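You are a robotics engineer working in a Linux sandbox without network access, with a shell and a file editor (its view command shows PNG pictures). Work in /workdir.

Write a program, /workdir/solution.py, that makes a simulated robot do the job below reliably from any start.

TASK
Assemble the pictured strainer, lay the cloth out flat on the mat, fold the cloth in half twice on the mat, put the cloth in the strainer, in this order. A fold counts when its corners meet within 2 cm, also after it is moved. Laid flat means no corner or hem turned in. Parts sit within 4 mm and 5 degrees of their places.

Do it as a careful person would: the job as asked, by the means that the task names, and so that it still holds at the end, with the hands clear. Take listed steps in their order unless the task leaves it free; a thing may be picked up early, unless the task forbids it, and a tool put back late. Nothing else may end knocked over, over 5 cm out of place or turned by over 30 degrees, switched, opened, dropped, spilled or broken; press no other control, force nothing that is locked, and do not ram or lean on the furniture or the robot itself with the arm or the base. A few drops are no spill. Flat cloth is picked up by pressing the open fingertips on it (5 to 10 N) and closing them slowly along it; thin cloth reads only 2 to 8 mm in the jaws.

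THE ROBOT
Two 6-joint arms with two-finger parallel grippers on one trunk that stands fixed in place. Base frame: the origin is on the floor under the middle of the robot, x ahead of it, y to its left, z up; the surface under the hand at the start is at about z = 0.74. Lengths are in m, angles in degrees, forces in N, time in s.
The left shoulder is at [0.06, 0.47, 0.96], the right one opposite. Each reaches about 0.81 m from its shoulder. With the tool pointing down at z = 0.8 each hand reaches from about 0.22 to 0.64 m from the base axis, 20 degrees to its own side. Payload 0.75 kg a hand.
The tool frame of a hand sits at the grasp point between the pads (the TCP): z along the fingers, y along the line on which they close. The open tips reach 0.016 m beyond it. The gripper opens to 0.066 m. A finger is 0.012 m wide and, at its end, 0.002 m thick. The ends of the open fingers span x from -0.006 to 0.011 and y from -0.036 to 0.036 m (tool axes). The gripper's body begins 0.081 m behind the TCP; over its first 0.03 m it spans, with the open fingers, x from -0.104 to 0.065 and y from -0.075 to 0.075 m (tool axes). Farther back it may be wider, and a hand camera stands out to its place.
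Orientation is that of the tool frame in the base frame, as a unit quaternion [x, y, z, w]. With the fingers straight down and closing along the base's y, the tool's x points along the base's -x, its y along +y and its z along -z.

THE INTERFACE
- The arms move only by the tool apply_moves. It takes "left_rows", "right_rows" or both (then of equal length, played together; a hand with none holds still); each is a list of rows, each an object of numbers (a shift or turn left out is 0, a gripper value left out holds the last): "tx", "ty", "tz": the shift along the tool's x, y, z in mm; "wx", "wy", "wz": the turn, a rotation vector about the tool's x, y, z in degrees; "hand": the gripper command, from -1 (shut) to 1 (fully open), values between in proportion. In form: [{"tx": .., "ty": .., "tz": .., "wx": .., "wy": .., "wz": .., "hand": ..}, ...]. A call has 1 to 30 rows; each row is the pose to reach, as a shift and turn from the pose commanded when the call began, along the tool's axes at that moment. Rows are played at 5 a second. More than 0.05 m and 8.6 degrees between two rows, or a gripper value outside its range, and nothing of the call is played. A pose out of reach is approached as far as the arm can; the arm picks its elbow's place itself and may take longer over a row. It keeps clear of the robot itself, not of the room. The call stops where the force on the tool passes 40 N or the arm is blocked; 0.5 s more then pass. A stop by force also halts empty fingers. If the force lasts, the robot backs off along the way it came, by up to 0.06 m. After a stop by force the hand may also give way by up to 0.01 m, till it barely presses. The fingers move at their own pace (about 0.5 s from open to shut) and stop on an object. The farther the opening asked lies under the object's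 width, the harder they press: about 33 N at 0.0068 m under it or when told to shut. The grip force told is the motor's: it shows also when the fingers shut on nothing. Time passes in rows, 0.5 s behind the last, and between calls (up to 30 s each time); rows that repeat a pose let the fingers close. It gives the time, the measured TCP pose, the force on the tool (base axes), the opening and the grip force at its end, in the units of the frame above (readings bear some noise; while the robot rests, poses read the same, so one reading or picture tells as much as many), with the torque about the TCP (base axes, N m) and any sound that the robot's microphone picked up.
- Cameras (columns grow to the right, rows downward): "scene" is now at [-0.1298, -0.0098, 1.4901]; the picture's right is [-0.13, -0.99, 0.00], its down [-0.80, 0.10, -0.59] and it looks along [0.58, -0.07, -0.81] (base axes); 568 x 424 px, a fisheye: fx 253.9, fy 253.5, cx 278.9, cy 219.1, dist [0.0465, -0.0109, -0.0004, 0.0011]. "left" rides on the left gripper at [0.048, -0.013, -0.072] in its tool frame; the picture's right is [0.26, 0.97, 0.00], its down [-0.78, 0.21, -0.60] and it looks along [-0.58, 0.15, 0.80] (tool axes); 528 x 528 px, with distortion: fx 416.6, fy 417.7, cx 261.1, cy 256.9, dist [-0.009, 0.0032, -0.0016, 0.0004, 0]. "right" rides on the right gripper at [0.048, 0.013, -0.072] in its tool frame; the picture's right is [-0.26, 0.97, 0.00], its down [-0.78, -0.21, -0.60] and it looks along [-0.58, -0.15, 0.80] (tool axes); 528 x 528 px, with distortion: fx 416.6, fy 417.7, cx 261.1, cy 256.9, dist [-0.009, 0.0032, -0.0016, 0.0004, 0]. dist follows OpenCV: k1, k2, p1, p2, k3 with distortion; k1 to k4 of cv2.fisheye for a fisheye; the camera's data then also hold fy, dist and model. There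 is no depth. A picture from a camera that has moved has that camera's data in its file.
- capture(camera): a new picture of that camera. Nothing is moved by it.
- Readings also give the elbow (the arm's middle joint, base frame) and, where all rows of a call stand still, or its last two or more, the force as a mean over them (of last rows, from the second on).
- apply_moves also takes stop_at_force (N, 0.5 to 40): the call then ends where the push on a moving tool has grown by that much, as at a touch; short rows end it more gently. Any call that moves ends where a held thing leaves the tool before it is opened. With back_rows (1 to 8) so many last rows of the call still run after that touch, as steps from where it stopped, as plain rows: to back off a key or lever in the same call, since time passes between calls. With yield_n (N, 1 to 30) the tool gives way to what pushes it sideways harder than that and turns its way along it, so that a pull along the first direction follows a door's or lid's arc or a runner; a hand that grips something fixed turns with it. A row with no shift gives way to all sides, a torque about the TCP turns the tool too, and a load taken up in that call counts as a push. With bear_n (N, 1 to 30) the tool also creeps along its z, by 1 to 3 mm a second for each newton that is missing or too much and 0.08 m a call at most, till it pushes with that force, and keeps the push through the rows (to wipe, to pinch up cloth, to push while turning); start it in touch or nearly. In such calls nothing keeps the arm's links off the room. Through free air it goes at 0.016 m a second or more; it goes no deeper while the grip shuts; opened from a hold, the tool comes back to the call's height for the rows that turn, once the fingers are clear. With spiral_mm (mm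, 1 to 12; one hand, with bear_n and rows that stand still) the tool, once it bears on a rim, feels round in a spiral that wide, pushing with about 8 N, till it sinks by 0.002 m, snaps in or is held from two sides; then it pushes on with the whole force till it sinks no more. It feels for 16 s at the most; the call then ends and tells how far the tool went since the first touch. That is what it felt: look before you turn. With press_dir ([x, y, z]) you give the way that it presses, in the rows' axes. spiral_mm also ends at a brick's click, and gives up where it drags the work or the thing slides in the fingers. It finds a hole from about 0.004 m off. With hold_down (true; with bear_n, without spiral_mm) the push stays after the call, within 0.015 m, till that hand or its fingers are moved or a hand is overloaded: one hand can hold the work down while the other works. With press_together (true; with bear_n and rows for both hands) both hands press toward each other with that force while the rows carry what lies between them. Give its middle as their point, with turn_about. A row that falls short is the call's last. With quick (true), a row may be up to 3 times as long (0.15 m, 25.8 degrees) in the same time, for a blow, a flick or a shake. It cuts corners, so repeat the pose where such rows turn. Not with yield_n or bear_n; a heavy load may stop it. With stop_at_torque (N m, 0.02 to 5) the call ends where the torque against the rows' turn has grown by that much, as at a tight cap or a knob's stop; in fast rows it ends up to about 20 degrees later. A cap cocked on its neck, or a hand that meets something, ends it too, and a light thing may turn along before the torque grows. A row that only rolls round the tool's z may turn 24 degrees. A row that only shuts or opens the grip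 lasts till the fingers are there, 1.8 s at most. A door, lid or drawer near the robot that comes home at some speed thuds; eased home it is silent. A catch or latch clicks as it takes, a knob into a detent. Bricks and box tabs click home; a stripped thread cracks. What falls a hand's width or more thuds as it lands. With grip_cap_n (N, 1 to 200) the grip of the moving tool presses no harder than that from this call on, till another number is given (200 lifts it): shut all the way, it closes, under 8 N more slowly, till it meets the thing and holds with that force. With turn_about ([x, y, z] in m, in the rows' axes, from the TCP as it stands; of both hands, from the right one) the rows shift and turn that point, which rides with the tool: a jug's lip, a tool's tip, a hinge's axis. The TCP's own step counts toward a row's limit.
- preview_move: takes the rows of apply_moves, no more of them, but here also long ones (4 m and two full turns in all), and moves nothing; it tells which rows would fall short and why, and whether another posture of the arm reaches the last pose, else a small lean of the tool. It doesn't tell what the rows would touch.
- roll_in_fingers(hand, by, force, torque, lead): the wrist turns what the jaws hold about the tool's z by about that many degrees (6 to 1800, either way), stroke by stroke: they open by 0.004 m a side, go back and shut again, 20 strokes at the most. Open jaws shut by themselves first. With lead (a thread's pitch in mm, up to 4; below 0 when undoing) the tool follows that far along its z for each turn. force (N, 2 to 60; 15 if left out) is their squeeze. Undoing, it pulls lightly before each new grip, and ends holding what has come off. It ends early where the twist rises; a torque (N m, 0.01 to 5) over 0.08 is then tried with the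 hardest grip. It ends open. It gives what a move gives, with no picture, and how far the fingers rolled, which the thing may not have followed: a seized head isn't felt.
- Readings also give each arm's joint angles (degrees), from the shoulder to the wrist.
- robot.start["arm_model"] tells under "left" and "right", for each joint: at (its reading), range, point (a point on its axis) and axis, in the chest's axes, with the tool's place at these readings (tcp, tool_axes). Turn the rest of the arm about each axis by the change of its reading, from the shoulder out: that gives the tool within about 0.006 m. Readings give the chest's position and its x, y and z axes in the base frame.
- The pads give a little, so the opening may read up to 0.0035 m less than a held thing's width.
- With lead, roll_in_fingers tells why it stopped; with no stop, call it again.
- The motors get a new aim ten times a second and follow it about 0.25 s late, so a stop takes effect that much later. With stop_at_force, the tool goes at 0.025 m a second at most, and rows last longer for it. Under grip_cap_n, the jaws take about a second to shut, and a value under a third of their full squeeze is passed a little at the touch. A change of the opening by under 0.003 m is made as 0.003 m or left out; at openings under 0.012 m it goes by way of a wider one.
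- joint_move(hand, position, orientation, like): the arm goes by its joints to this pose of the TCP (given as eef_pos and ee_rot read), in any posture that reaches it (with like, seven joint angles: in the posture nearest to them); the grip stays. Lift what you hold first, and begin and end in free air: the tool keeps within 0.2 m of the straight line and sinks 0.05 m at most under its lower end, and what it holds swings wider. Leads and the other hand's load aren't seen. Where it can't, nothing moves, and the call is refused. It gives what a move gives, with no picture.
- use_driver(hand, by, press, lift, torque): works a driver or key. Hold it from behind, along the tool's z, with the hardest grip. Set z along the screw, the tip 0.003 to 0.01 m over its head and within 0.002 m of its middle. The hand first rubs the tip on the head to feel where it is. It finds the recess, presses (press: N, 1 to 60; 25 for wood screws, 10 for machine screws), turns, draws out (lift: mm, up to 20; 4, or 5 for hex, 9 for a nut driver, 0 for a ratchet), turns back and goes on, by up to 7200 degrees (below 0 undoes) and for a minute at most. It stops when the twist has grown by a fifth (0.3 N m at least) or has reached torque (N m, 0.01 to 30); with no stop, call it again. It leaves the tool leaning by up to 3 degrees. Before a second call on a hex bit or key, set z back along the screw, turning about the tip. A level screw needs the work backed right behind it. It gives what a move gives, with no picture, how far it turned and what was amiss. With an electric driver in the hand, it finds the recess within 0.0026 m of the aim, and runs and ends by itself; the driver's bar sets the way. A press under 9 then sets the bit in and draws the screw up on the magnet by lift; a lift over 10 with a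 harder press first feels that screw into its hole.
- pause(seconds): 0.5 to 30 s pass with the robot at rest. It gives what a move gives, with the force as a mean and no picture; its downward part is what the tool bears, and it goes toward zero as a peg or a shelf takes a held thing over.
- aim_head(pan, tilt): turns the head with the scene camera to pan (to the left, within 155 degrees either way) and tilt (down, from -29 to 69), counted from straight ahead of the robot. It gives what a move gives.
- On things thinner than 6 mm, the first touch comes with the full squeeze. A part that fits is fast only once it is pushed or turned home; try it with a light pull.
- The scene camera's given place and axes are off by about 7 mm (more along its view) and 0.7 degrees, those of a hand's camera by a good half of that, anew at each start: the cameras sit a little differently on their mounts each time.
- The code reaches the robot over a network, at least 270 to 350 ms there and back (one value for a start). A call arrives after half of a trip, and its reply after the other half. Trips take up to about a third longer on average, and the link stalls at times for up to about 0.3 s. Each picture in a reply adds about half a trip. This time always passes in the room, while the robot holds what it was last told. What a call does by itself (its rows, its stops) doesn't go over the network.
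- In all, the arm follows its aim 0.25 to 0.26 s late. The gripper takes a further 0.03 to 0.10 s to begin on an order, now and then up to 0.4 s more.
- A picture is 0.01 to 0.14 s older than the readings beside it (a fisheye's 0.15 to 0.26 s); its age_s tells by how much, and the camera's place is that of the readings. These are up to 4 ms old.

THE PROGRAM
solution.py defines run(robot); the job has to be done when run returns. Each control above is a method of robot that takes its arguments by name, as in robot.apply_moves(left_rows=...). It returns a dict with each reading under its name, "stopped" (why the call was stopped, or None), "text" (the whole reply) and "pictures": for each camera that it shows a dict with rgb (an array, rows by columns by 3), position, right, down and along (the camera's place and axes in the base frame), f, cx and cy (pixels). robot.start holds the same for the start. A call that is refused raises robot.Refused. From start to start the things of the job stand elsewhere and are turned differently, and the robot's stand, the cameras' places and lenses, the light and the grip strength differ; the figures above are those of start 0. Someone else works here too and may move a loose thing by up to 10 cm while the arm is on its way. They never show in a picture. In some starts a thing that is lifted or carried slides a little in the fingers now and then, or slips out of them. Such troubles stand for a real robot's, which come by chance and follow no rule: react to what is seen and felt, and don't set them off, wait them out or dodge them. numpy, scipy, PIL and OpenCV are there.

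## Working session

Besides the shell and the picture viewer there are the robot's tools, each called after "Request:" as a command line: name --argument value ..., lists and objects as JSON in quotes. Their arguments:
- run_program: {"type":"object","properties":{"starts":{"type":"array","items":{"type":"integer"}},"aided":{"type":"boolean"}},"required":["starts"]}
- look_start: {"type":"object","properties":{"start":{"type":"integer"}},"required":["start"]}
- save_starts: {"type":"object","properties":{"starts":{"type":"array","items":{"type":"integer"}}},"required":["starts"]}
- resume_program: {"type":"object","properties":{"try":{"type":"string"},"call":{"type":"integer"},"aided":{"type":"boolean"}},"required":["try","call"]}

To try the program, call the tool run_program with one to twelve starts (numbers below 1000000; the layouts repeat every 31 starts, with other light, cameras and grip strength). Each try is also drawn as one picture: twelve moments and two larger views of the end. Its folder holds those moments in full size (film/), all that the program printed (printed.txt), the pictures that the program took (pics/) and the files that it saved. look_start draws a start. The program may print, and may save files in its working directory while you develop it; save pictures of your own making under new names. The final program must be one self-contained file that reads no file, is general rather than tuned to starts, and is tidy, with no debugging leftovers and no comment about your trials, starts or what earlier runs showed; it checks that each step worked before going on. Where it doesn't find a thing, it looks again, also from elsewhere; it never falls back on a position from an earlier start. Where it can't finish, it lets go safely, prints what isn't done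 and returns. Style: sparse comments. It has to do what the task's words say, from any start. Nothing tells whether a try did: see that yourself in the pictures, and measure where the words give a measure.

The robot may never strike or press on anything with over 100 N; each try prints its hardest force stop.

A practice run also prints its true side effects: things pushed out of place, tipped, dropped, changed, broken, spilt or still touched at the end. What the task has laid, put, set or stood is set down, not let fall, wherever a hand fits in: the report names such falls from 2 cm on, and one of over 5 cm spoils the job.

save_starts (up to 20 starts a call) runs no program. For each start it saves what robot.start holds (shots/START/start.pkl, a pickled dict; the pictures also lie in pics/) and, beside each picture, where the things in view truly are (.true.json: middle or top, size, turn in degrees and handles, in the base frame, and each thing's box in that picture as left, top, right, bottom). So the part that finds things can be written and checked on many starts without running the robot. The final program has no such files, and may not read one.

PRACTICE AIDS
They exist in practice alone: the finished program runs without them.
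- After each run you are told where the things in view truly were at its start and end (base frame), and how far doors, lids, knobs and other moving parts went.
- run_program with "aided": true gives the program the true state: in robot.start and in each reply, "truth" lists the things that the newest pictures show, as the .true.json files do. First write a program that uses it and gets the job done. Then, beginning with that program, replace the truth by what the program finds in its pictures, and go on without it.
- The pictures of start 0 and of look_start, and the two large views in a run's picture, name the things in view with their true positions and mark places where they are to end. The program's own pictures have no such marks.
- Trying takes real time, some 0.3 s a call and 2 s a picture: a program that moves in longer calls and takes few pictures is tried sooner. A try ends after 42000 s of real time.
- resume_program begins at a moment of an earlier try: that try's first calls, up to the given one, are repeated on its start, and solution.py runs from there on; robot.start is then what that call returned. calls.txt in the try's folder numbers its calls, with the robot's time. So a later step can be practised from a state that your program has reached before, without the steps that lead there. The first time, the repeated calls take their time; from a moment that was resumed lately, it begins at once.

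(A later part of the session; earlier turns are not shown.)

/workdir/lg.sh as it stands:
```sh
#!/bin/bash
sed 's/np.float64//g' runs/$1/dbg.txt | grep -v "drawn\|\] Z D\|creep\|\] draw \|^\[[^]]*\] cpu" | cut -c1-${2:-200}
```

```bash
cd /workdir && for r in 036_start11 036_start3 037_start4 037_start7 037_start13 045_start13 046_start7; do echo == $r; ./lg.sh $r 170 | grep -B4 -A5 "STEP slide" | grep "Z seen\|packet errors\|\] slide" | head -8; done; ./lg.sh 054_start7 190 | grep -v "pressed\|STEP\|DONE" | head -48
```

```text
== 036_start11
[522 1005s p91] packet errors [-146.2  -18.3   -1. ] 166.2611
[522 1005s p91] slide left 0 [0.4608 0.1061 0.745 ] [0.3146 0.0878 0.744 ] 166.2611
[545 1044s p95] Z seen held [-3, -5, -17] free [-1, 1, 3] h-f [-7, 8, 9] h [-36, -7] z [-2, 1, 0, 17] most 22 [65.9, 65.9]
[545 1044s p95] packet errors [-3.3 -1.4 -1. ] 1.659
[575 1093s p101] Z seen held [-4, -3, -18] free [-2, 2, 3] h-f [-5, 9, 9] h [-38, 30] z [-2, 1, 0, 18] most 23 [65.9, 65.9]
[575 1093s p101] packet errors [ -8.9 -19.2  -1. ] 14.1131
[575 1093s p101] slide left 0 [0.3257 0.107  0.745 ] [0.3168 0.0878 0.744 ] 14.1131
[591 1121s p105] Z seen held [-4, -5, -18] free [-2, 1, 3] h-f [-7, 8, 9] h [-35, -14] z [-2, 1, 0, 18] most 23 [65.9, 65.9]
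== 036_start3
[536 1076s p87] packet errors [-139.8  -39.6   -1. ] 165.9264
[536 1076s p87] slide left 16 [0.4717 0.0242 0.745 ] [ 0.3319 -0.0154  0.744 ] 165.9264
[557 1112s p89] Z seen held [-5, -4, -12] free [8, -5, 0] h-f [-3, -5, 15] h [-33, -17] z [-3, -3, 6, 18] most 22 [65.7, 65.8]
[557 1112s p89] packet errors [-3.3  1.7 -1. ] -0.2741
== 037_start4
[436 814s p78] packet errors [-139.3  -24.    -1. ] -108.2148
[436 814s p78] slide left 0 [0.4615 0.1041 0.745 ] [0.3222 0.0801 0.744 ] -108.2148
[457 847s p82] Z seen held [-1, -2, -2] free [-1, 2, 4] h-f [5, 0, 3] h [-30, -17] z [-2, 2, 2, 4] most 8 [65.7, 65.9]
[457 847s p82] packet errors [-3.4 -0.9 -1. ] 1.009
== 037_start7
[531 945s p95] packet errors [-137.8  -33.    -1. ] -103.0768
[531 945s p95] slide left 8 [0.4566 0.015  0.745 ] [ 0.3189 -0.018   0.744 ] -103.0768
[551 982s p97] Z seen held [-6, -3, -7] free [3, 5, 10] h-f [-2, 10, 10] h [-32, -12] z [-3, 7, 8, 15] most 22 [65.9, 66.0]
[551 982s p97] packet errors [ 3.1 -2.4 -1. ] -4.1071
== 037_start13
[577 1057s p106] packet errors [-134.   -13.4   -1. ] -110.9867
[577 1057s p106] slide left 0 [0.4611 0.0987 0.745 ] [0.3271 0.0853 0.744 ] -110.9867
[597 1092s p110] Z seen held [-8, 2, -8] free [-5, -1, 4] h-f [1, 7, 9] h [-31, -13] z [-3, 1, 4, 12] most 16 [66.1, 65.8]
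[597 1092s p110] packet errors [-0.4 -0.4 -1. ] -0.9914
== 045_start13
[87 1122s p16] packet errors [-83.7  12.   -1. ] 3.4983
[87 1122s p16] slide left 0 [0.4737 0.074  0.745 ] [0.39  0.086 0.744] 3.4983
[103 1150s p20] Z seen held [5, 3, -2] free [1, -3, 7] h-f [-4, 9, 3] h [181, -19] z [1, 8, 6, 8] most 12 [66.1, 66.1]
[103 1150s p20] packet errors [-4.9 -0.6 -1. ] -1.4364
== 046_start7
[88 864s p18] packet errors [-86.5   0.5  -1. ] 3.437
[88 864s p18] slide left 12 [0.4765 0.0049 0.745 ] [0.39   0.0054 0.744 ] 3.437
[105 899s p22] Z seen held [113, -122, 4] free [-5, 3, 10] h-f [-62, 57, 7] h [130, 54] z [1, 11, 15, 11] most 170 [65.7, 66.0]
[105 899s p22] packet errors [-7.3  1.1 -1. ] 1.1707
[1 721s p0] restored 7
[1 721s p0] VARIANT s=0.11
[10 729s p4] Z seen held [1, 0, 2] free [-11, 16, 20] h-f [-268, -30, -13] h [-23, -14] z [1, 21, -1, -3] most 274 [66.0, 66.0]
[10 729s p4] folded? 1 0.5317 [138. 277. 138. 279.] 0.0026
[10 729s p4] strip errors [30.2 -7.5  0. ] -0.9627
[10 729s p4] turn strip [30.2 -7.5  0. ] -0.9627
[25 756s p6] Z seen held [1, -1, 1] free [-10, 17, 20] h-f [-266, -17, -9] h [5, -17] z [1, 21, 2, 1] most 271 [66.0, 65.6]
[25 756s p6] folded? 1 0.529 [137. 273. 138. 281.] 0.0032
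[25 756s p6] strip errors [0.3 0.5 0. ] 1.8561
[25 756s p6] clamp right 55 10 [ 0.3102 -0.0474  0.7576]
[25 756s p6] tent 24 [-0.   0.9 -0.4] [(0.01781638548011761), (0.012089806118410752), (0.007495969894937938)]
[32 772s p6] pinched [('left', 0.0038, array([-1. ,  0.1,  2.9]))] [44]
[32 772s p6] Z pinched held [2, -1, 1] free [-9, 17, 20] h-f [-239, -17, -9] h [21, -21] z [1, 21, 2, 1] most 244 [3.8, 65.6]
[34 777s p6] Z lifted held [0, -1, 1] free [-8, 17, 19] h-f [-212, -18, -9] h [35, -26] z [1, 20, 2, 1] most 216 [3.7, 65.6]
[39 783s p7] Z entered held [0, -2, 1] free [-8, 17, 19] h-f [-209, -18, -9] h [37, -27] z [1, 20, 2, 1] most 213 [3.8, 65.6]
[45 790s p8] Z traced held [0, -1, 8] free [-8, 17, 20] h-f [-226, -10, -6] h [20, -18] z [1, 21, 9, 1] most 230 [3.8, 65.6]
[49 795s p9] pinched [('left', 0.0435, array([6.1, 0. , 3.6]))] [0]
[49 795s p9] Z spread held [-1, 0, 4] free [0, 17, 18] h-f [-223, -2, -4] h [7, -16] z [1, 19, 8, 4] most 223 [43.5, 65.6]
[52 798s p9] Z under held [0, -1, 6] free [0, 17, 18] h-f [-225, 0, 2] h [5, -13] z [1, 19, 15, 9] most 225 [43.5, 65.6]
[54 801s p10] Z clamped held [-1, 1, 5] free [0, 17, 18] h-f [-218, 1, 14] h [11, -12] z [1, 19, 26, 21] most 220 [43.5, 2.8]
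[54 801s p10] bite right [[26, 0, -18], [25, -4, -16]]
[57 805s p11] Z handed held [-1, 1, 5] free [0, 17, 18] h-f [-218, 1, 12] h [11, -12] z [1, 19, 25, 20] most 220 [43.6, 2.8]
[60 809s p12] pulled [[-25.8, 122.8], [-14.5, -7.7], [239.0, -20.6], [253.5, 128.6]] 0.0194
[60 809s p12] pulled open 0.48 top 0.771 [[265, -14, 24], [504, -3, 22], [506, -23, 1], [266, -15, 18]] sides [239  29 241   6]
[60 809s p12] clamp left 55 0 [0.2677 0.0491 0.7546]
[60 809s p12] turnover left 180 -90 50 [0.5099 0.0712 0.76  ]
[60 809s p12] turnover right 180 75 50 [ 0.4856 -0.0541  0.76  ]
[72 828s p12] Z under held [-1, 1, 5] free [-3, 19, 21] h-f [-241, -1, 11] h [-12, -13] z [1, 22, 25, 20] most 244 [49.6, 2.8]
[74 830s p13] Z clamped held [-1, 1, 5] free [-3, 19, 21] h-f [-241, -1, 11] h [-12, -13] z [1, 22, 25, 20] most 244 [0.0, 2.8]
[74 830s p13] bite left []
[88 846s p14] Z under held [-1, 1, 5] free [-3, 19, 21] h-f [-241, -2, 12] h [-12, -13] z [1, 22, 26, 21] most 244 [50.4, 2.8]
[90 849s p15] Z clamped held [-1, 1, 5] free [-4, 19, 21] h-f [-242, -3, 12] h [-12, -13] z [1, 22, 26, 21] most 245 [2.2, 2.8]
[90 849s p15] bite left []
[95 860s p16] Z laid held [-7, -1, -6] free [-6, 21, 18] h-f [-9, 1, 18] h [223, -9] z [1, 19, 25, 31] most 33 [2.2, 3.3]
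[97 863s p17] Z opened held [-8, -2, -3] free [0, 4, 6] h-f [-1, 13, 8] h [235, -5] z [1, 7, 11, 14] most 20 [15.9, 15.7]
[98 864s p17] Z left held [-8, -2, -3] free [0, 7, 12] h-f [-1, 13, 7] h [235, -4] z [1, 13, 13, 16] most 22 [15.9, 15.7]
[99 867s p17] Z released held [-8, -2, -3] free [0, 7, 12] h-f [-1, 13, 7] h [235, -4] z [1, 13, 13, 16] most 22 [15.9, 15.7]
[102 873s p19] Z seen held [-8, -2, -3] free [0, 7, 12] h-f [-1, 13, 7] h [235, -4] z [1, 13, 13, 16] most 22 [65.9, 65.9]
[102 873s p19] folded? 1 0.2657 [136. 134. 145. 140.] 0.0052
[110 890s p19] pinched [('right', 0.0, array([ 1.2, -0.7,  4.9]))] [0]
[114 897s p21] Z seen held [-8, -1, -4] free [1, 6, 11] h-f [1, 11, 8] h [234, -9] z [1, 12, 12, 16] most 21 [65.9, 66.0]
[114 897s p21] folded? 2 0.2677 [134. 134. 146. 142.] 0.007
[116 901s p22] sieve 0.86432105 0.6912 [ 0.3934 -0.3774  0.791 ] -0.4429 [{'name': 'strainer', 'centre': [0.397, -0.374, 0.809], 'size': [0.216, 0.216, 0.036], 'yaw': -90.0, 'tilt': 0, 'foot
[116 901s p22] strainer [-1.6  0.2 -0.   0.   0.  -0.5]
[116 901s p22] folded? 2 0.2677 [134. 134. 146. 142.] 0.007
[116 901s p22] packet errors [11.9  3.9 -1. ] 8.6247
[116 901s p22] clamp right 55 0 [ 0.4883 -0.0522  0.7576]
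[116 901s p22] leans [50, 45, 40, 40, 40, 40, 40, 40, 40, 40, 40, 35, 35, 40, 40, 40] 90
```

```bash
cd /workdir && cat exp/b3.py; cat ed.py; cat sumr.py; cat an58.py; ./lg.sh 055_start* 2>/dev/null | head -5; ls runs | tail -3
```

```text
def near_pass(work, sight, grip):
    pairs = [pair for pair in sight.pairs() if pair[0] < 9 and (pair[1].place + pair[2].place)[0] / 2 < sight.middle[0] - 0.05][:3]
    work.attempt(work.lay_by_corners, sight, pairs, grip)
    sight = work.find(work.place)
    dbg_cloth('STATE', work); is_square(sight, 0, 0, 1)
    dbg('blunt', mm(sight.rectangle()[0] - sight.quad()).tolist(), [round(1000 * sight.gap(p), 1) for p in sight.quad()])
    return sight


def crimp(work, pinches):
    poses = work.choose(pinches)[1]
    work.pinch(pinches, poses, tries=1)
    dbg_cloth('held', work)
    work.gather({arm: p._replace(opening=0, gap=p.opening) for arm, p in pinches.items()}, poses)
    dbg_cloth('spread', work)
    work.rig.holding = []
    work.withdraw(list(pinches))
    dbg_cloth('CRIMPED', work)
    [work.rig.look(arm) for arm in pinches]


def press(work, quad):
    strokes = {arm: Pinch(p + unit(quad.mean(0) - p) * 0.025, heading(p - quad.mean(0)), 0, slack=90, press=5) for arm, p in zip(work.rig.arms, quad[[3, 2]])}
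    work.smooth(strokes, 0.008)
    dbg_cloth('PRESSED', work)
    [work.rig.look(arm) for arm in strokes]


def run(robot):
    rig, mat, sieve = restore(robot)
    work = Laundry(rig, mat, sieve)
    DBG['limit'] = DBG['t'] + 600
    left, right = rig.arms
    sight = work.find(work.place)
    dbg_cloth('STATE', work)
    sight = near_pass(work, sight, (0.04, 0.011, 0.032))
    sight = near_pass(work, sight, HEM_GRIPS[0])
    quad = sight.quad()
    down, along = unit(quad[0] - quad[3]), unit(quad[2] - quad[3])
    diagonal = unit(down - along)
    crimp(work, {left: Pinch(quad[3] + along * 0.014 + down * 0.03, heading(down), 0.03), right: Pinch(quad[2] + diagonal * 0.036, heading(diagonal), 0.032)})
    press(work, quad)
    sight = near_pass(work, work.find(work.place), HEM_GRIPS[0])
    quad = sight.quad()
    crimp(work, {arm: Pinch(p + unit(quad.mean(0) - p) * 0.024, heading(p - quad.mean(0)) + 90, 0.034) for arm, p in zip(rig.arms, quad[[3, 2]])})
    press(work, quad)
    near_pass(work, work.find(work.place), (0.05, 0.011, 0.032))
def sub(path, old, new):
    path='/workdir/src/'+path if '/' not in path else path
    s=open(path).read(); assert s.count(old)==1,(path,old,s.count(old)); open(path,'w').write(s.replace(old,new))
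"""sumr.py RUN [starts]: one line per cloth step"""
import sys,glob,re
import numpy as np
def detail(x):
    if float(x.split()[2])<0.75: return ''
    c=np.array(eval(re.search(r'(\[\[.*?\]\])',x)[1]),float); c=c[np.argsort((np.degrees(np.arctan2(*(c-c.mean(0))[:,1::-1].T))-90)%360)]
    n=np.linalg.norm; return ' [z %s s %s]'%(' '.join('%d'%z for z in c[:,2]),' '.join('%d'%s for s in n(c-np.roll(c,-1,0),axis=1)))
run=sys.argv[1]
ds=[f'runs/{run}_start{s}' for s in sys.argv[2:]] or sorted(glob.glob(f'runs/{run}_start*'),key=lambda d:int(d.split('start')[1]))
for d in ds:
    L=open(d+'/dbg.txt').read().split('\n'); line=''; on=False
    print('==',d)
    for l in L:
        m=re.match(r'\[(\d+) (\d+)s p(\d+)\] (.*)',l)
        if not m: continue
        n,t,p,x=m.groups(); w=x.split()
        if not w: continue
        if w[0] in('ASSEMBLED','restored'): on=True
        if not on: continue
        if w[0]=='STEP':
            if w[1]=='find_strainer': continue
            print(line); line=f"{n}/{t}s/p{p} {w[1]}"
        elif w[0] in('STATE','BRUSHED','SQUARED'): line+=f" => p{p} {w[2]}"+detail(x)
        elif w[0]=='FLAT': line+=' FLAT'
        elif w[0]=='area': line+=' a'+w[1][:4]
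        elif w[0]=='DONE': line+='' if w[2]=='True' else ' '+w[2].upper()
        elif w[0]=='CORNER': line+=f" C{w[1][0]} off{w[-3]}"
        elif w[0]=='hem': hem=' (%s %s %s %s)'%(w[1][:4],w[-1],w[-2][0],re.search(r'\[(\d+, \d+)\]',x)[1]); line+=hem*(w[1]!='inf')
        elif w[0]=='pinched': line+=' P'+'/'.join(str(round(float(v)*1000,1)) for v in re.findall(r"', ([\d.e-]+),",x))
        elif w[0]=='kite': line+=f" kite{w[2]}"
        elif w[0]=='tip': line+=' '+re.search(r'off (\d+) ([\d.]{3,4})',x)[0][4:].replace(' ','@')
        elif w[0]=='stretched': line+=f' str{w[1][:5]}'
        elif w[0]=='STOPPED': line+=' STOP:'+('arm' if 'other arm' in x else 'slip' if 'left the tool' in x else x[8:40])
        elif w[0] in('TROUBLE','NO'): line+=' !'+x[8:50]
        elif w[0]=='diagonal': line+=f' D{w[1]} {float(w[2])*1000:.0f}>{float(w[3])*1000:.0f}'
        elif w[0]=='brush': line+=f' c{w[1]}'
        elif w[0]=='faults': line+=' f'+re.sub(r'[. ]+',' ',x[7:]).replace(' ]',']').replace('[ ','[')
        elif w[0]=='Z' and w[1]=='seen' and 'most' in x:
            g=lambda k:re.search(k+r' (\[.*?\])',x)[1].replace(' ','')
            line+=f" => p{p} held{g('held')} free{g('free')} z{g(' z')} most "+re.search(r'most (\d+)',x)[1]
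        elif w[0]=='Z' and w[1]=='clamped': line+=' clamp'+re.findall(r'\[[^\[]*\]',x)[-1].replace(' ','')
        elif w[0]=='folded?': line+=' F'+w[1]+re.sub(r'[. ]+',' ',re.search(r'\[.*\]',x)[0]).replace(' ]',']')+'%.0f'%(1000*float(w[-1]))
        elif w[0] in('AGAIN','OVERTIME','FAILED'): line+=' '+w[0]
        elif w[0]=='in': line+=' '+x
    print(line)
import sys,glob,re,ast,numpy as np
for f in sorted(sum([glob.glob(f'runs/{r}_start*/dbg.txt') for r in sys.argv[1:]],[])):
    print(f.split('/')[1]); step=None; w=[]; kind=None; hems=[]; fold=False
    for l in open(f):
        l=l.replace('np.float64','')
        if ' STEP ' in l: step=l.split()[-1]; w=[]; hems=[]; fold=step=='fold_once'
        if '] hem ' in l: hems.append((float(l.split()[4]),l.split()[-1]))
        if '] pinched [' in l: w.append(''.join(f'{a[0]}{float(b)*1000:.1f} ' for a,b in re.findall(r"'(\w+)', ([\d.]+)",l))+l[l.rindex('['):].strip())
        mm=re.search(r'\] (STATE|FLAT) open ([\d.]+) top [\d.]+ (\[\[.*\]\]) sides (.*)',l)
        if mm and float(mm[2])>0.85:
            c=np.array(ast.literal_eval(mm[3])); o=np.argsort(c[:,0]); near=sorted(o[:2],key=lambda i:-c[i,1]); far=sorted(o[2:],key=lambda i:-c[i,1])
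            print('  ',mm[1],step,[h[1][0] for h in hems] if mm[1]=='STATE' else '',w if step in('lay_by_corners','open_out') else '','near',[(int(i),int(c[i,2])) for i in near],'far',[(int(i),int(c[i,2])) for i in far],mm[4])
        if fold and 'Z seen' in l: print('   F1',l[l.index('held'):l.index('h-f')]); fold=False
        if step in('fold_again','pat','lift_into_sieve') and 'Z seen' in l and int(l.split('most')[1].split()[0])<200: print('   ',step,l[l.index('held'):l.index(' h [')],l[l.index(' z ['):l.rindex('[')])
[1 477s p0] restored 15
[6 480s p2] STATE open 0.8 top 0.772 [[549, 138, 1], [361, 174, 3], [302, -93, 1], [554, -108, 20]] sides [191 273 253 247]
[6 480s p2] STEP lay_by_corners
[6 480s p2] hem 2.2186 [2, 1] [1, 2] True near
[11 497s p2] pressed [('left', array([ 1.4, -2.3,  0. , -0.3, -0.5, -0.4]), [-1.5, 2.0, 7.1], array([-0.2, -1. ,  0.1]), 4), ('right', array([-0.7,  0.3,  0.9,  0.1, -0.3,  0.3]), [-0.4, -1.6, 10.2], 
053_start7
054_start7
055_start15
```

```bash
cd /workdir && cat src/60_cloth_vision.py; cat dry3.py
```

```text
# ---------------------------------------------------------------- seeing the cloth

SIDE = 0.27
TABLE_EDGE = 0.236
STRIPE = 0.035
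Corner = collections.namedtuple('Corner', 'place inward angle doubt index')


def stripes(view):
    return ramp(view.red, 0.2, 0.5) * ramp(view.blue, -0.36, -0.26) * ~view.dark


def paleness(view):
    return ramp(view.blue, -0.34, -0.25) * ramp(view.red, -0.07, -0.01) * ramp(view.blue, 0.03, -0.02) * ~view.dark


def linen(view):
    """How much each pixel looks like the cloth. Paper is told from it by being a little bluer."""
    pale = paleness(view)
    plain = (pale > 0.9) & (view.red < 0.1)
    striped = plain & (blur(stripes(view), 3) > 0.02)
    if striped.sum() < 30:
        return pale
    paper = plain & (blur((view.blue - np.median(view.blue[striped]) - 0.036) * plain, 2.5) > 0)
    paper = cv2.morphologyEx(np.uint8(paper), cv2.MORPH_OPEN, disc(2))
    count, labels, stats, _ = cv2.connectedComponentsWithStats(paper)
    sheets = np.isin(labels, np.flatnonzero(stats[:, cv2.CC_STAT_AREA] > 500)) & (paper > 0)
    return pale * (1 - cv2.dilate(np.uint8(sheets), disc(3)))


def bright(view):
    """Which pixels are about as bright as the cloth: that tells it from the grey floor and the sieve's mesh."""
    light, near = view.light + view.red, blur(stripes(view) * linen(view), 3) > 0.1
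    return light > np.percentile(light[near], 60) - 0.5 if near.any() else ~view.dark


def cloth_places(view):
    """Where the scene camera shows bright, faintly striped patches on the table, the likeliest first."""
    plan = Plan([0.51, 0, TABLE + 0.015], 0.28, 0.67, 0.003)
    pale, red, light, seen = plan.map(view, linen(view), view.red, view.light)
    patch = cv2.morphologyEx(np.uint8((pale > 0.5) & (light > np.median(light[seen]) + 0.1)), cv2.MORPH_OPEN, disc(3))
    count, labels, _, middles = cv2.connectedComponentsWithStats(patch)
    lines = ramp(red - cv2.morphologyEx(red, cv2.MORPH_OPEN, disc(3)), 0.03, 0.1) * cv2.erode(patch, disc(2))
    weights = np.bincount(labels.ravel(), lines.ravel(), count)
    return [plan.place(middles[i, ::-1]) for i in np.argsort(-weights)[:2] if weights[i] > 3]


def line_through(points):
    """A point on the line that fits the points, and its direction."""
    line = cv2.fitLine(np.float32(points[:, :2] * 1000), cv2.DIST_HUBER, 2, 0.01, 0.001).ravel().astype(float)
    return at(line[2:] / 1000, points[0, 2]), at(line[:2], 0)


def crossing(a, b):
    return a[0] + a[1] * np.linalg.lstsq(np.c_[a[1], -b[1]], b[0] - a[0], rcond=None)[0][0]


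class Sight:
    """The cloth's footprint as the views show it."""

    def __init__(self, views, centre, half=0.3, step=0.001):
        self.views = views  # DBG
        for view in views:
            hands = cv2.morphologyEx(np.uint8(view.dark), cv2.MORPH_OPEN, disc(6))
            view.hidden = view.hidden | (cv2.dilate(hands, disc(8)) > 0)
        self.plan = plan = Plan(centre + UP * 0.001, half, half, step)
        in_sieve = centre[2] > MAT_TOP + 0.01
        on_table = (plan.points[..., 0] > TABLE_EDGE + 0.008) & ~in_sieve
        likeness = hull(plan, views, paleness if in_sieve else linen) * np.maximum(hull(plan, views, bright), on_table)
        mask = cv2.morphologyEx(np.uint8(blur(likeness, 1) > 0.5), cv2.MORPH_OPEN, disc((0.004 if in_sieve else 0.002) / step))
        mask = cv2.morphologyEx(mask, cv2.MORPH_CLOSE, disc(0.003 / step))
        self.maps = [plan.map(view, stripes(view), view.light) for view in views]
        self.red, seen = np.max([(red * seen, seen) for red, _, seen in self.maps], 0)
        count, labels = cv2.connectedComponents(mask)
        weights = np.bincount(labels.ravel(), self.red.ravel() * mask.ravel(), count)
        mask = np.uint8((labels == np.argmax(weights)) & (mask > 0))
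        contours = cv2.findContours(mask, cv2.RETR_EXTERNAL, cv2.CHAIN_APPROX_NONE)[0]
        self.mask = cv2.drawContours(mask, contours, -1, 1, -1) > 0
        self.outline = plan.place(contours[0][:, 0, ::-1]) if contours else np.zeros((0, 3))
        self.points = plan.points[self.mask]
        self.area = self.mask.sum() * (step / SIDE) ** 2
        self.found = self.area > 0.06 and weights.max() * step ** 2 > 5e-5
        self.middle = (self.points.min(0) + self.points.max(0)) / 2 if self.found else centre
        self.seen = cv2.erode(np.uint8(seen), disc(3), borderValue=0)
        self.seen_by_all = cv2.erode(np.uint8(np.min([seen for _, _, seen in self.maps] or [seen], 0)), disc(3))
        self.whole = self.found and plan.read(self.seen, self.outline).mean() > 0.995
        dbg_sight(self)  # DBG

    def inward(self, p, radius=0.03):
        near = self.points[norm(self.points[:, :2] - p[:2]) < radius]
        return unit(at(near.mean(0) - p, 0))

    def gap(self, p):
        return norm(self.outline[:, :2] - p[:2]).min()

    def walk(self, start, steps):
        return self.outline[(start + np.asarray(steps)) % len(self.outline)]

    def shading(self, p):
        """How unevenly the cloth round p is lit: little where it lies flat."""
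        near = (norm(self.plan.points[..., :2] - p[:2]) < 0.022) & (cv2.erode(np.uint8(self.mask), disc(1)) > 0)
        samples = [light[near & seen & (red < 0.05)] for red, light, seen in self.maps]
        return np.mean([sample.std() for sample in samples if len(sample) > 40] or [0.1])

    def unlike_corner(self, place, inward):
        """How poorly the stripes near place match those of the cloth's corners, which have one beside either hem."""
        along = np.arange(0.006, 0.034, 0.002)[:, None]
        misfits = []
        for u, v in itertools.permutations([spin(45) @ inward, spin(-45) @ inward]):
            stripe = max(self.plan.read(self.red, place + u * along + v * (gap + slope * (along - 0.006))).mean()
                         - abs(gap - STRIPE) / 0.04 - 0.7 * abs(slope)
                         for gap in STRIPE + np.linspace(-0.01, 0.01, 11) for slope in np.linspace(-0.3, 0.3, 7))
            margin = self.plan.read(self.red, place + u * along + v * np.arange(0.003, 0.022, 0.002)[:, None, None]).mean()
            misfits.append(1.8 * (1 - max(stripe, 0)) + 15 * min(margin, 0.1))
        return min(misfits)

    def corners(self):
        """The convex corners of the outline, those most like a corner of flat cloth first."""
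        out, reach = self.outline, 22
        back, ahead = unit(np.roll(out, reach, 0) - out), unit(np.roll(out, -reach, 0) - out)
        sharpness = np.where(self.plan.read(self.mask, out + unit(back + ahead) * 0.006) > 0.5, (back * ahead).sum(1), -1)
        found = []
        for i in np.flatnonzero((sharpness >= maximum_filter1d(sharpness, 2 * reach, mode='wrap')) & (sharpness > -0.7)):
            legs = [self.walk(i, way * np.arange(6, 34)) for way in (1, -1)]
            lines = [line_through(leg) for leg in legs]
            ways = [way * np.sign(way @ (leg[-1] - leg[0])) for (_, way), leg in zip(lines, legs)]
            angle, place = np.degrees(np.arccos(np.clip(ways[0] @ ways[1], -1, 1))), crossing(*lines)
            blunt, inward = min(self.gap(place), 0.015), unit(ways[0] + ways[1])
            place = place if blunt < 0.005 else out[i]
            doubt = (max(angle - 90, 0) / 29 + blunt / 0.03 + min(self.shading(out[i]), 0.1) / 0.042 + self.unlike_corner(place, inward)
                     + 3 * (self.plan.read(self.seen, place[None])[0] < 0.5))
            found.append(Corner(place, inward, angle, doubt, i))
        return sorted(found, key=lambda corner: corner.doubt)

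    def legs(self, corner):
        """The points up to which the outline runs straight from the corner, both ways."""
        for way in (1, -1):
            walk = self.walk(corner.index, way * np.arange(130))
            bows = [np.abs(np.cross(walk[:n] - corner.place, unit(walk[n] - corner.place))[:, 2]).max() for n in range(20, 130)]
            yield walk[19 + np.argmax(np.r_[bows, 1] > 0.005)]

    def off_hem(self, a, b):
        """How far the outline between two corners is from being a straight edge as long as the cloth's side."""
        count = wrap(b.index - a.index, len(self.outline))
        edge = self.walk(a.index, np.arange(abs(count) + 1, dtype=int) * int(np.sign(count)))
        bow = np.abs(np.cross(edge - a.place, unit(b.place - a.place))[:, 2]).max()
        return abs(norm(b.place - a.place) - SIDE) + bow

    def pairs(self):
        """Pairs of corners that may be neighbouring corners of the cloth, with their doubts, the likeliest first."""
        found = [(a.doubt + b.doubt + min(self.off_hem(a, b) / 0.02, 2), a, b) for a, b in itertools.combinations(self.corners, 2)
                 if 0.14 < norm(a.place - b.place) < SIDE + 0.025]
        return sorted(found, key=lambda pair: pair[0])

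    def quad(self):
        """The crossings of four straight lines along the outline: near left, near right, far right and far left."""
        box = np.array([at(p, self.plan.z) for p in cv2.boxPoints(cv2.minAreaRect(np.float32(self.outline[:, :2])))])
        for band in (0.03, 0.012, 0.008):
            lines = []
            for a, b in zip(box, np.roll(box, -1, 0)):
                along, across = ((self.outline - a) @ np.c_[unit(b - a), np.cross(unit(b - a), UP)]).T
                near = self.outline[(np.abs(across) < band) & (np.abs(along - norm(b - a) / 2) < 0.42 * norm(b - a))]
                lines.append(line_through(np.r_[near, [a, b]]))
            box = np.array([crossing(lines[i - 1], lines[i]) for i in range(4)])
        slant = wrap(heading(box[0] + box[1] - box[2] - box[3]), 90)
        return np.array(sorted(box, key=lambda p: (heading(p - box.mean(0)) - slant - 90) % 360))

    def rectangle(self, trust=1.0):
        """The quad's corners as the outline has them, its sides, and how far the outline strays from it (times trust where a view is blocked)."""
        quad = self.quad()
        ends = list(zip(quad, np.roll(quad, -1, 0)))
        marks = np.concatenate([np.linspace(a, b, 60) for a, b in ends])
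        distances = norm(marks[:, None, :2] - self.outline[None, :, :2])
        weights = np.maximum(self.plan.read(self.seen_by_all, np.r_[self.outline, marks]), trust)
        stray = (np.r_[distances.min(0), distances.min(1)] * weights).max()
        places = [corner.place for corner in self.corners]
        corners = np.array([min(places + [p], key=lambda q: norm(q - p) or 0.012) for p in quad])
        return corners, np.array([norm(b - a) for a, b in ends]), stray
"""dry3.py [steps]: plans every cloth step kinematically on made-up outlines, for each place of the mat"""
import sys,os,pickle,time,numpy as np,cv2,replay,traceback
os.environ['DBGLOG']='/tmp/dbg.txt'
m=replay.module(); rows=[0]; worst={}
def play(rig,paths,widths=None,forces=None,**o):
    for i in range(len(next(iter(paths.values())))):
        for arm,p in paths.items():
            worst['jump']=max(worst.get('jump',0),np.abs(p[i]-arm.goal).max()); arm.goal=arm.q=arm.aim=p[i]; arm.width=0.0035
        g=m.arm_gap({a:a.q for a in rig.arms}); worst['gap']=min(worst.get('gap',1),g)
        if g<0.003: worst[traceback.extract_stack()[-3].name+str(traceback.extract_stack()[-3].lineno)]=g
    rows[0]+=len(p); return True
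def sync(rig,arm,q): arm.goal=arm.q=arm.aim=q; arm.lost=False
def stretch(w,width):
    w.through(w.line(m.at([0.45,w.place[1]+.015],1.01),TAUT[0])); return TAUT[0]
TAUT=[0.33]; m.Laundry.stretch=stretch; m.DBG['draw']=None
m.Rig.play=play; m.Rig.sync=sync; m.Rig.rest=lambda *a:None; m.Rig.settle=lambda *a:True; m.Rig.look=lambda rig,arm=None:None; m.last_force=lambda a:0
Real=m.Sight
def made(poly):
    s=Real.__new__(Real); poly=np.array(poly,float); s.plan=plan=m.Plan(m.at(poly.mean(0),m.MAT_TOP+0.001),0.3,0.3,0.001)
    mask=np.zeros(plan.shape,np.uint8); cv2.fillPoly(mask,[np.int32(np.round(plan.cell(poly)[:,::-1]))],1); s.mask=mask>0
    s.outline=plan.place(cv2.findContours(mask,0,1)[0][0][:,0,::-1]); s.points=plan.points[s.mask]; s.maps=[]
    s.area=s.mask.sum()*1e-6/m.SIDE**2; s.found=s.whole=True; s.middle=s.points.mean(0); s.shading=lambda p:0.02; s.unlike_corner=lambda *a:0.5; s.seen=s.seen_by_all=np.ones(plan.shape,np.uint8); return s
def setup(my):
    st=pickle.load(open('state/6.pkl','rb'))[1]; rig=m.Rig.__new__(m.Rig); rig.stopped=None; rig.holding=[]; rig.robot=type('R',(),dict(Refused=KeyError))
    rig.left,rig.right=rig.arms=m.Arm.__new__(m.Arm),m.Arm.__new__(m.Arm)
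    for arm,name in zip(rig.arms,('left','right')):
        arm.lens=(np.array([417.,417.]),np.array([261.,257.])); arm.__dict__.update(st['arms'][name])
    d=np.array([0,my-st['mat'][1,3],0]); return m.Laundry(rig,m.shifted(st['mat'],d),m.shifted(st['sieve'],d))
def rect(c,hx,hy,a=0): return [(c+m.spin(a)@[x,y,0])[:2] for x,y in ((-hx,hy),(-hx,-hy),(hx,-hy),(hx,hy))]
```

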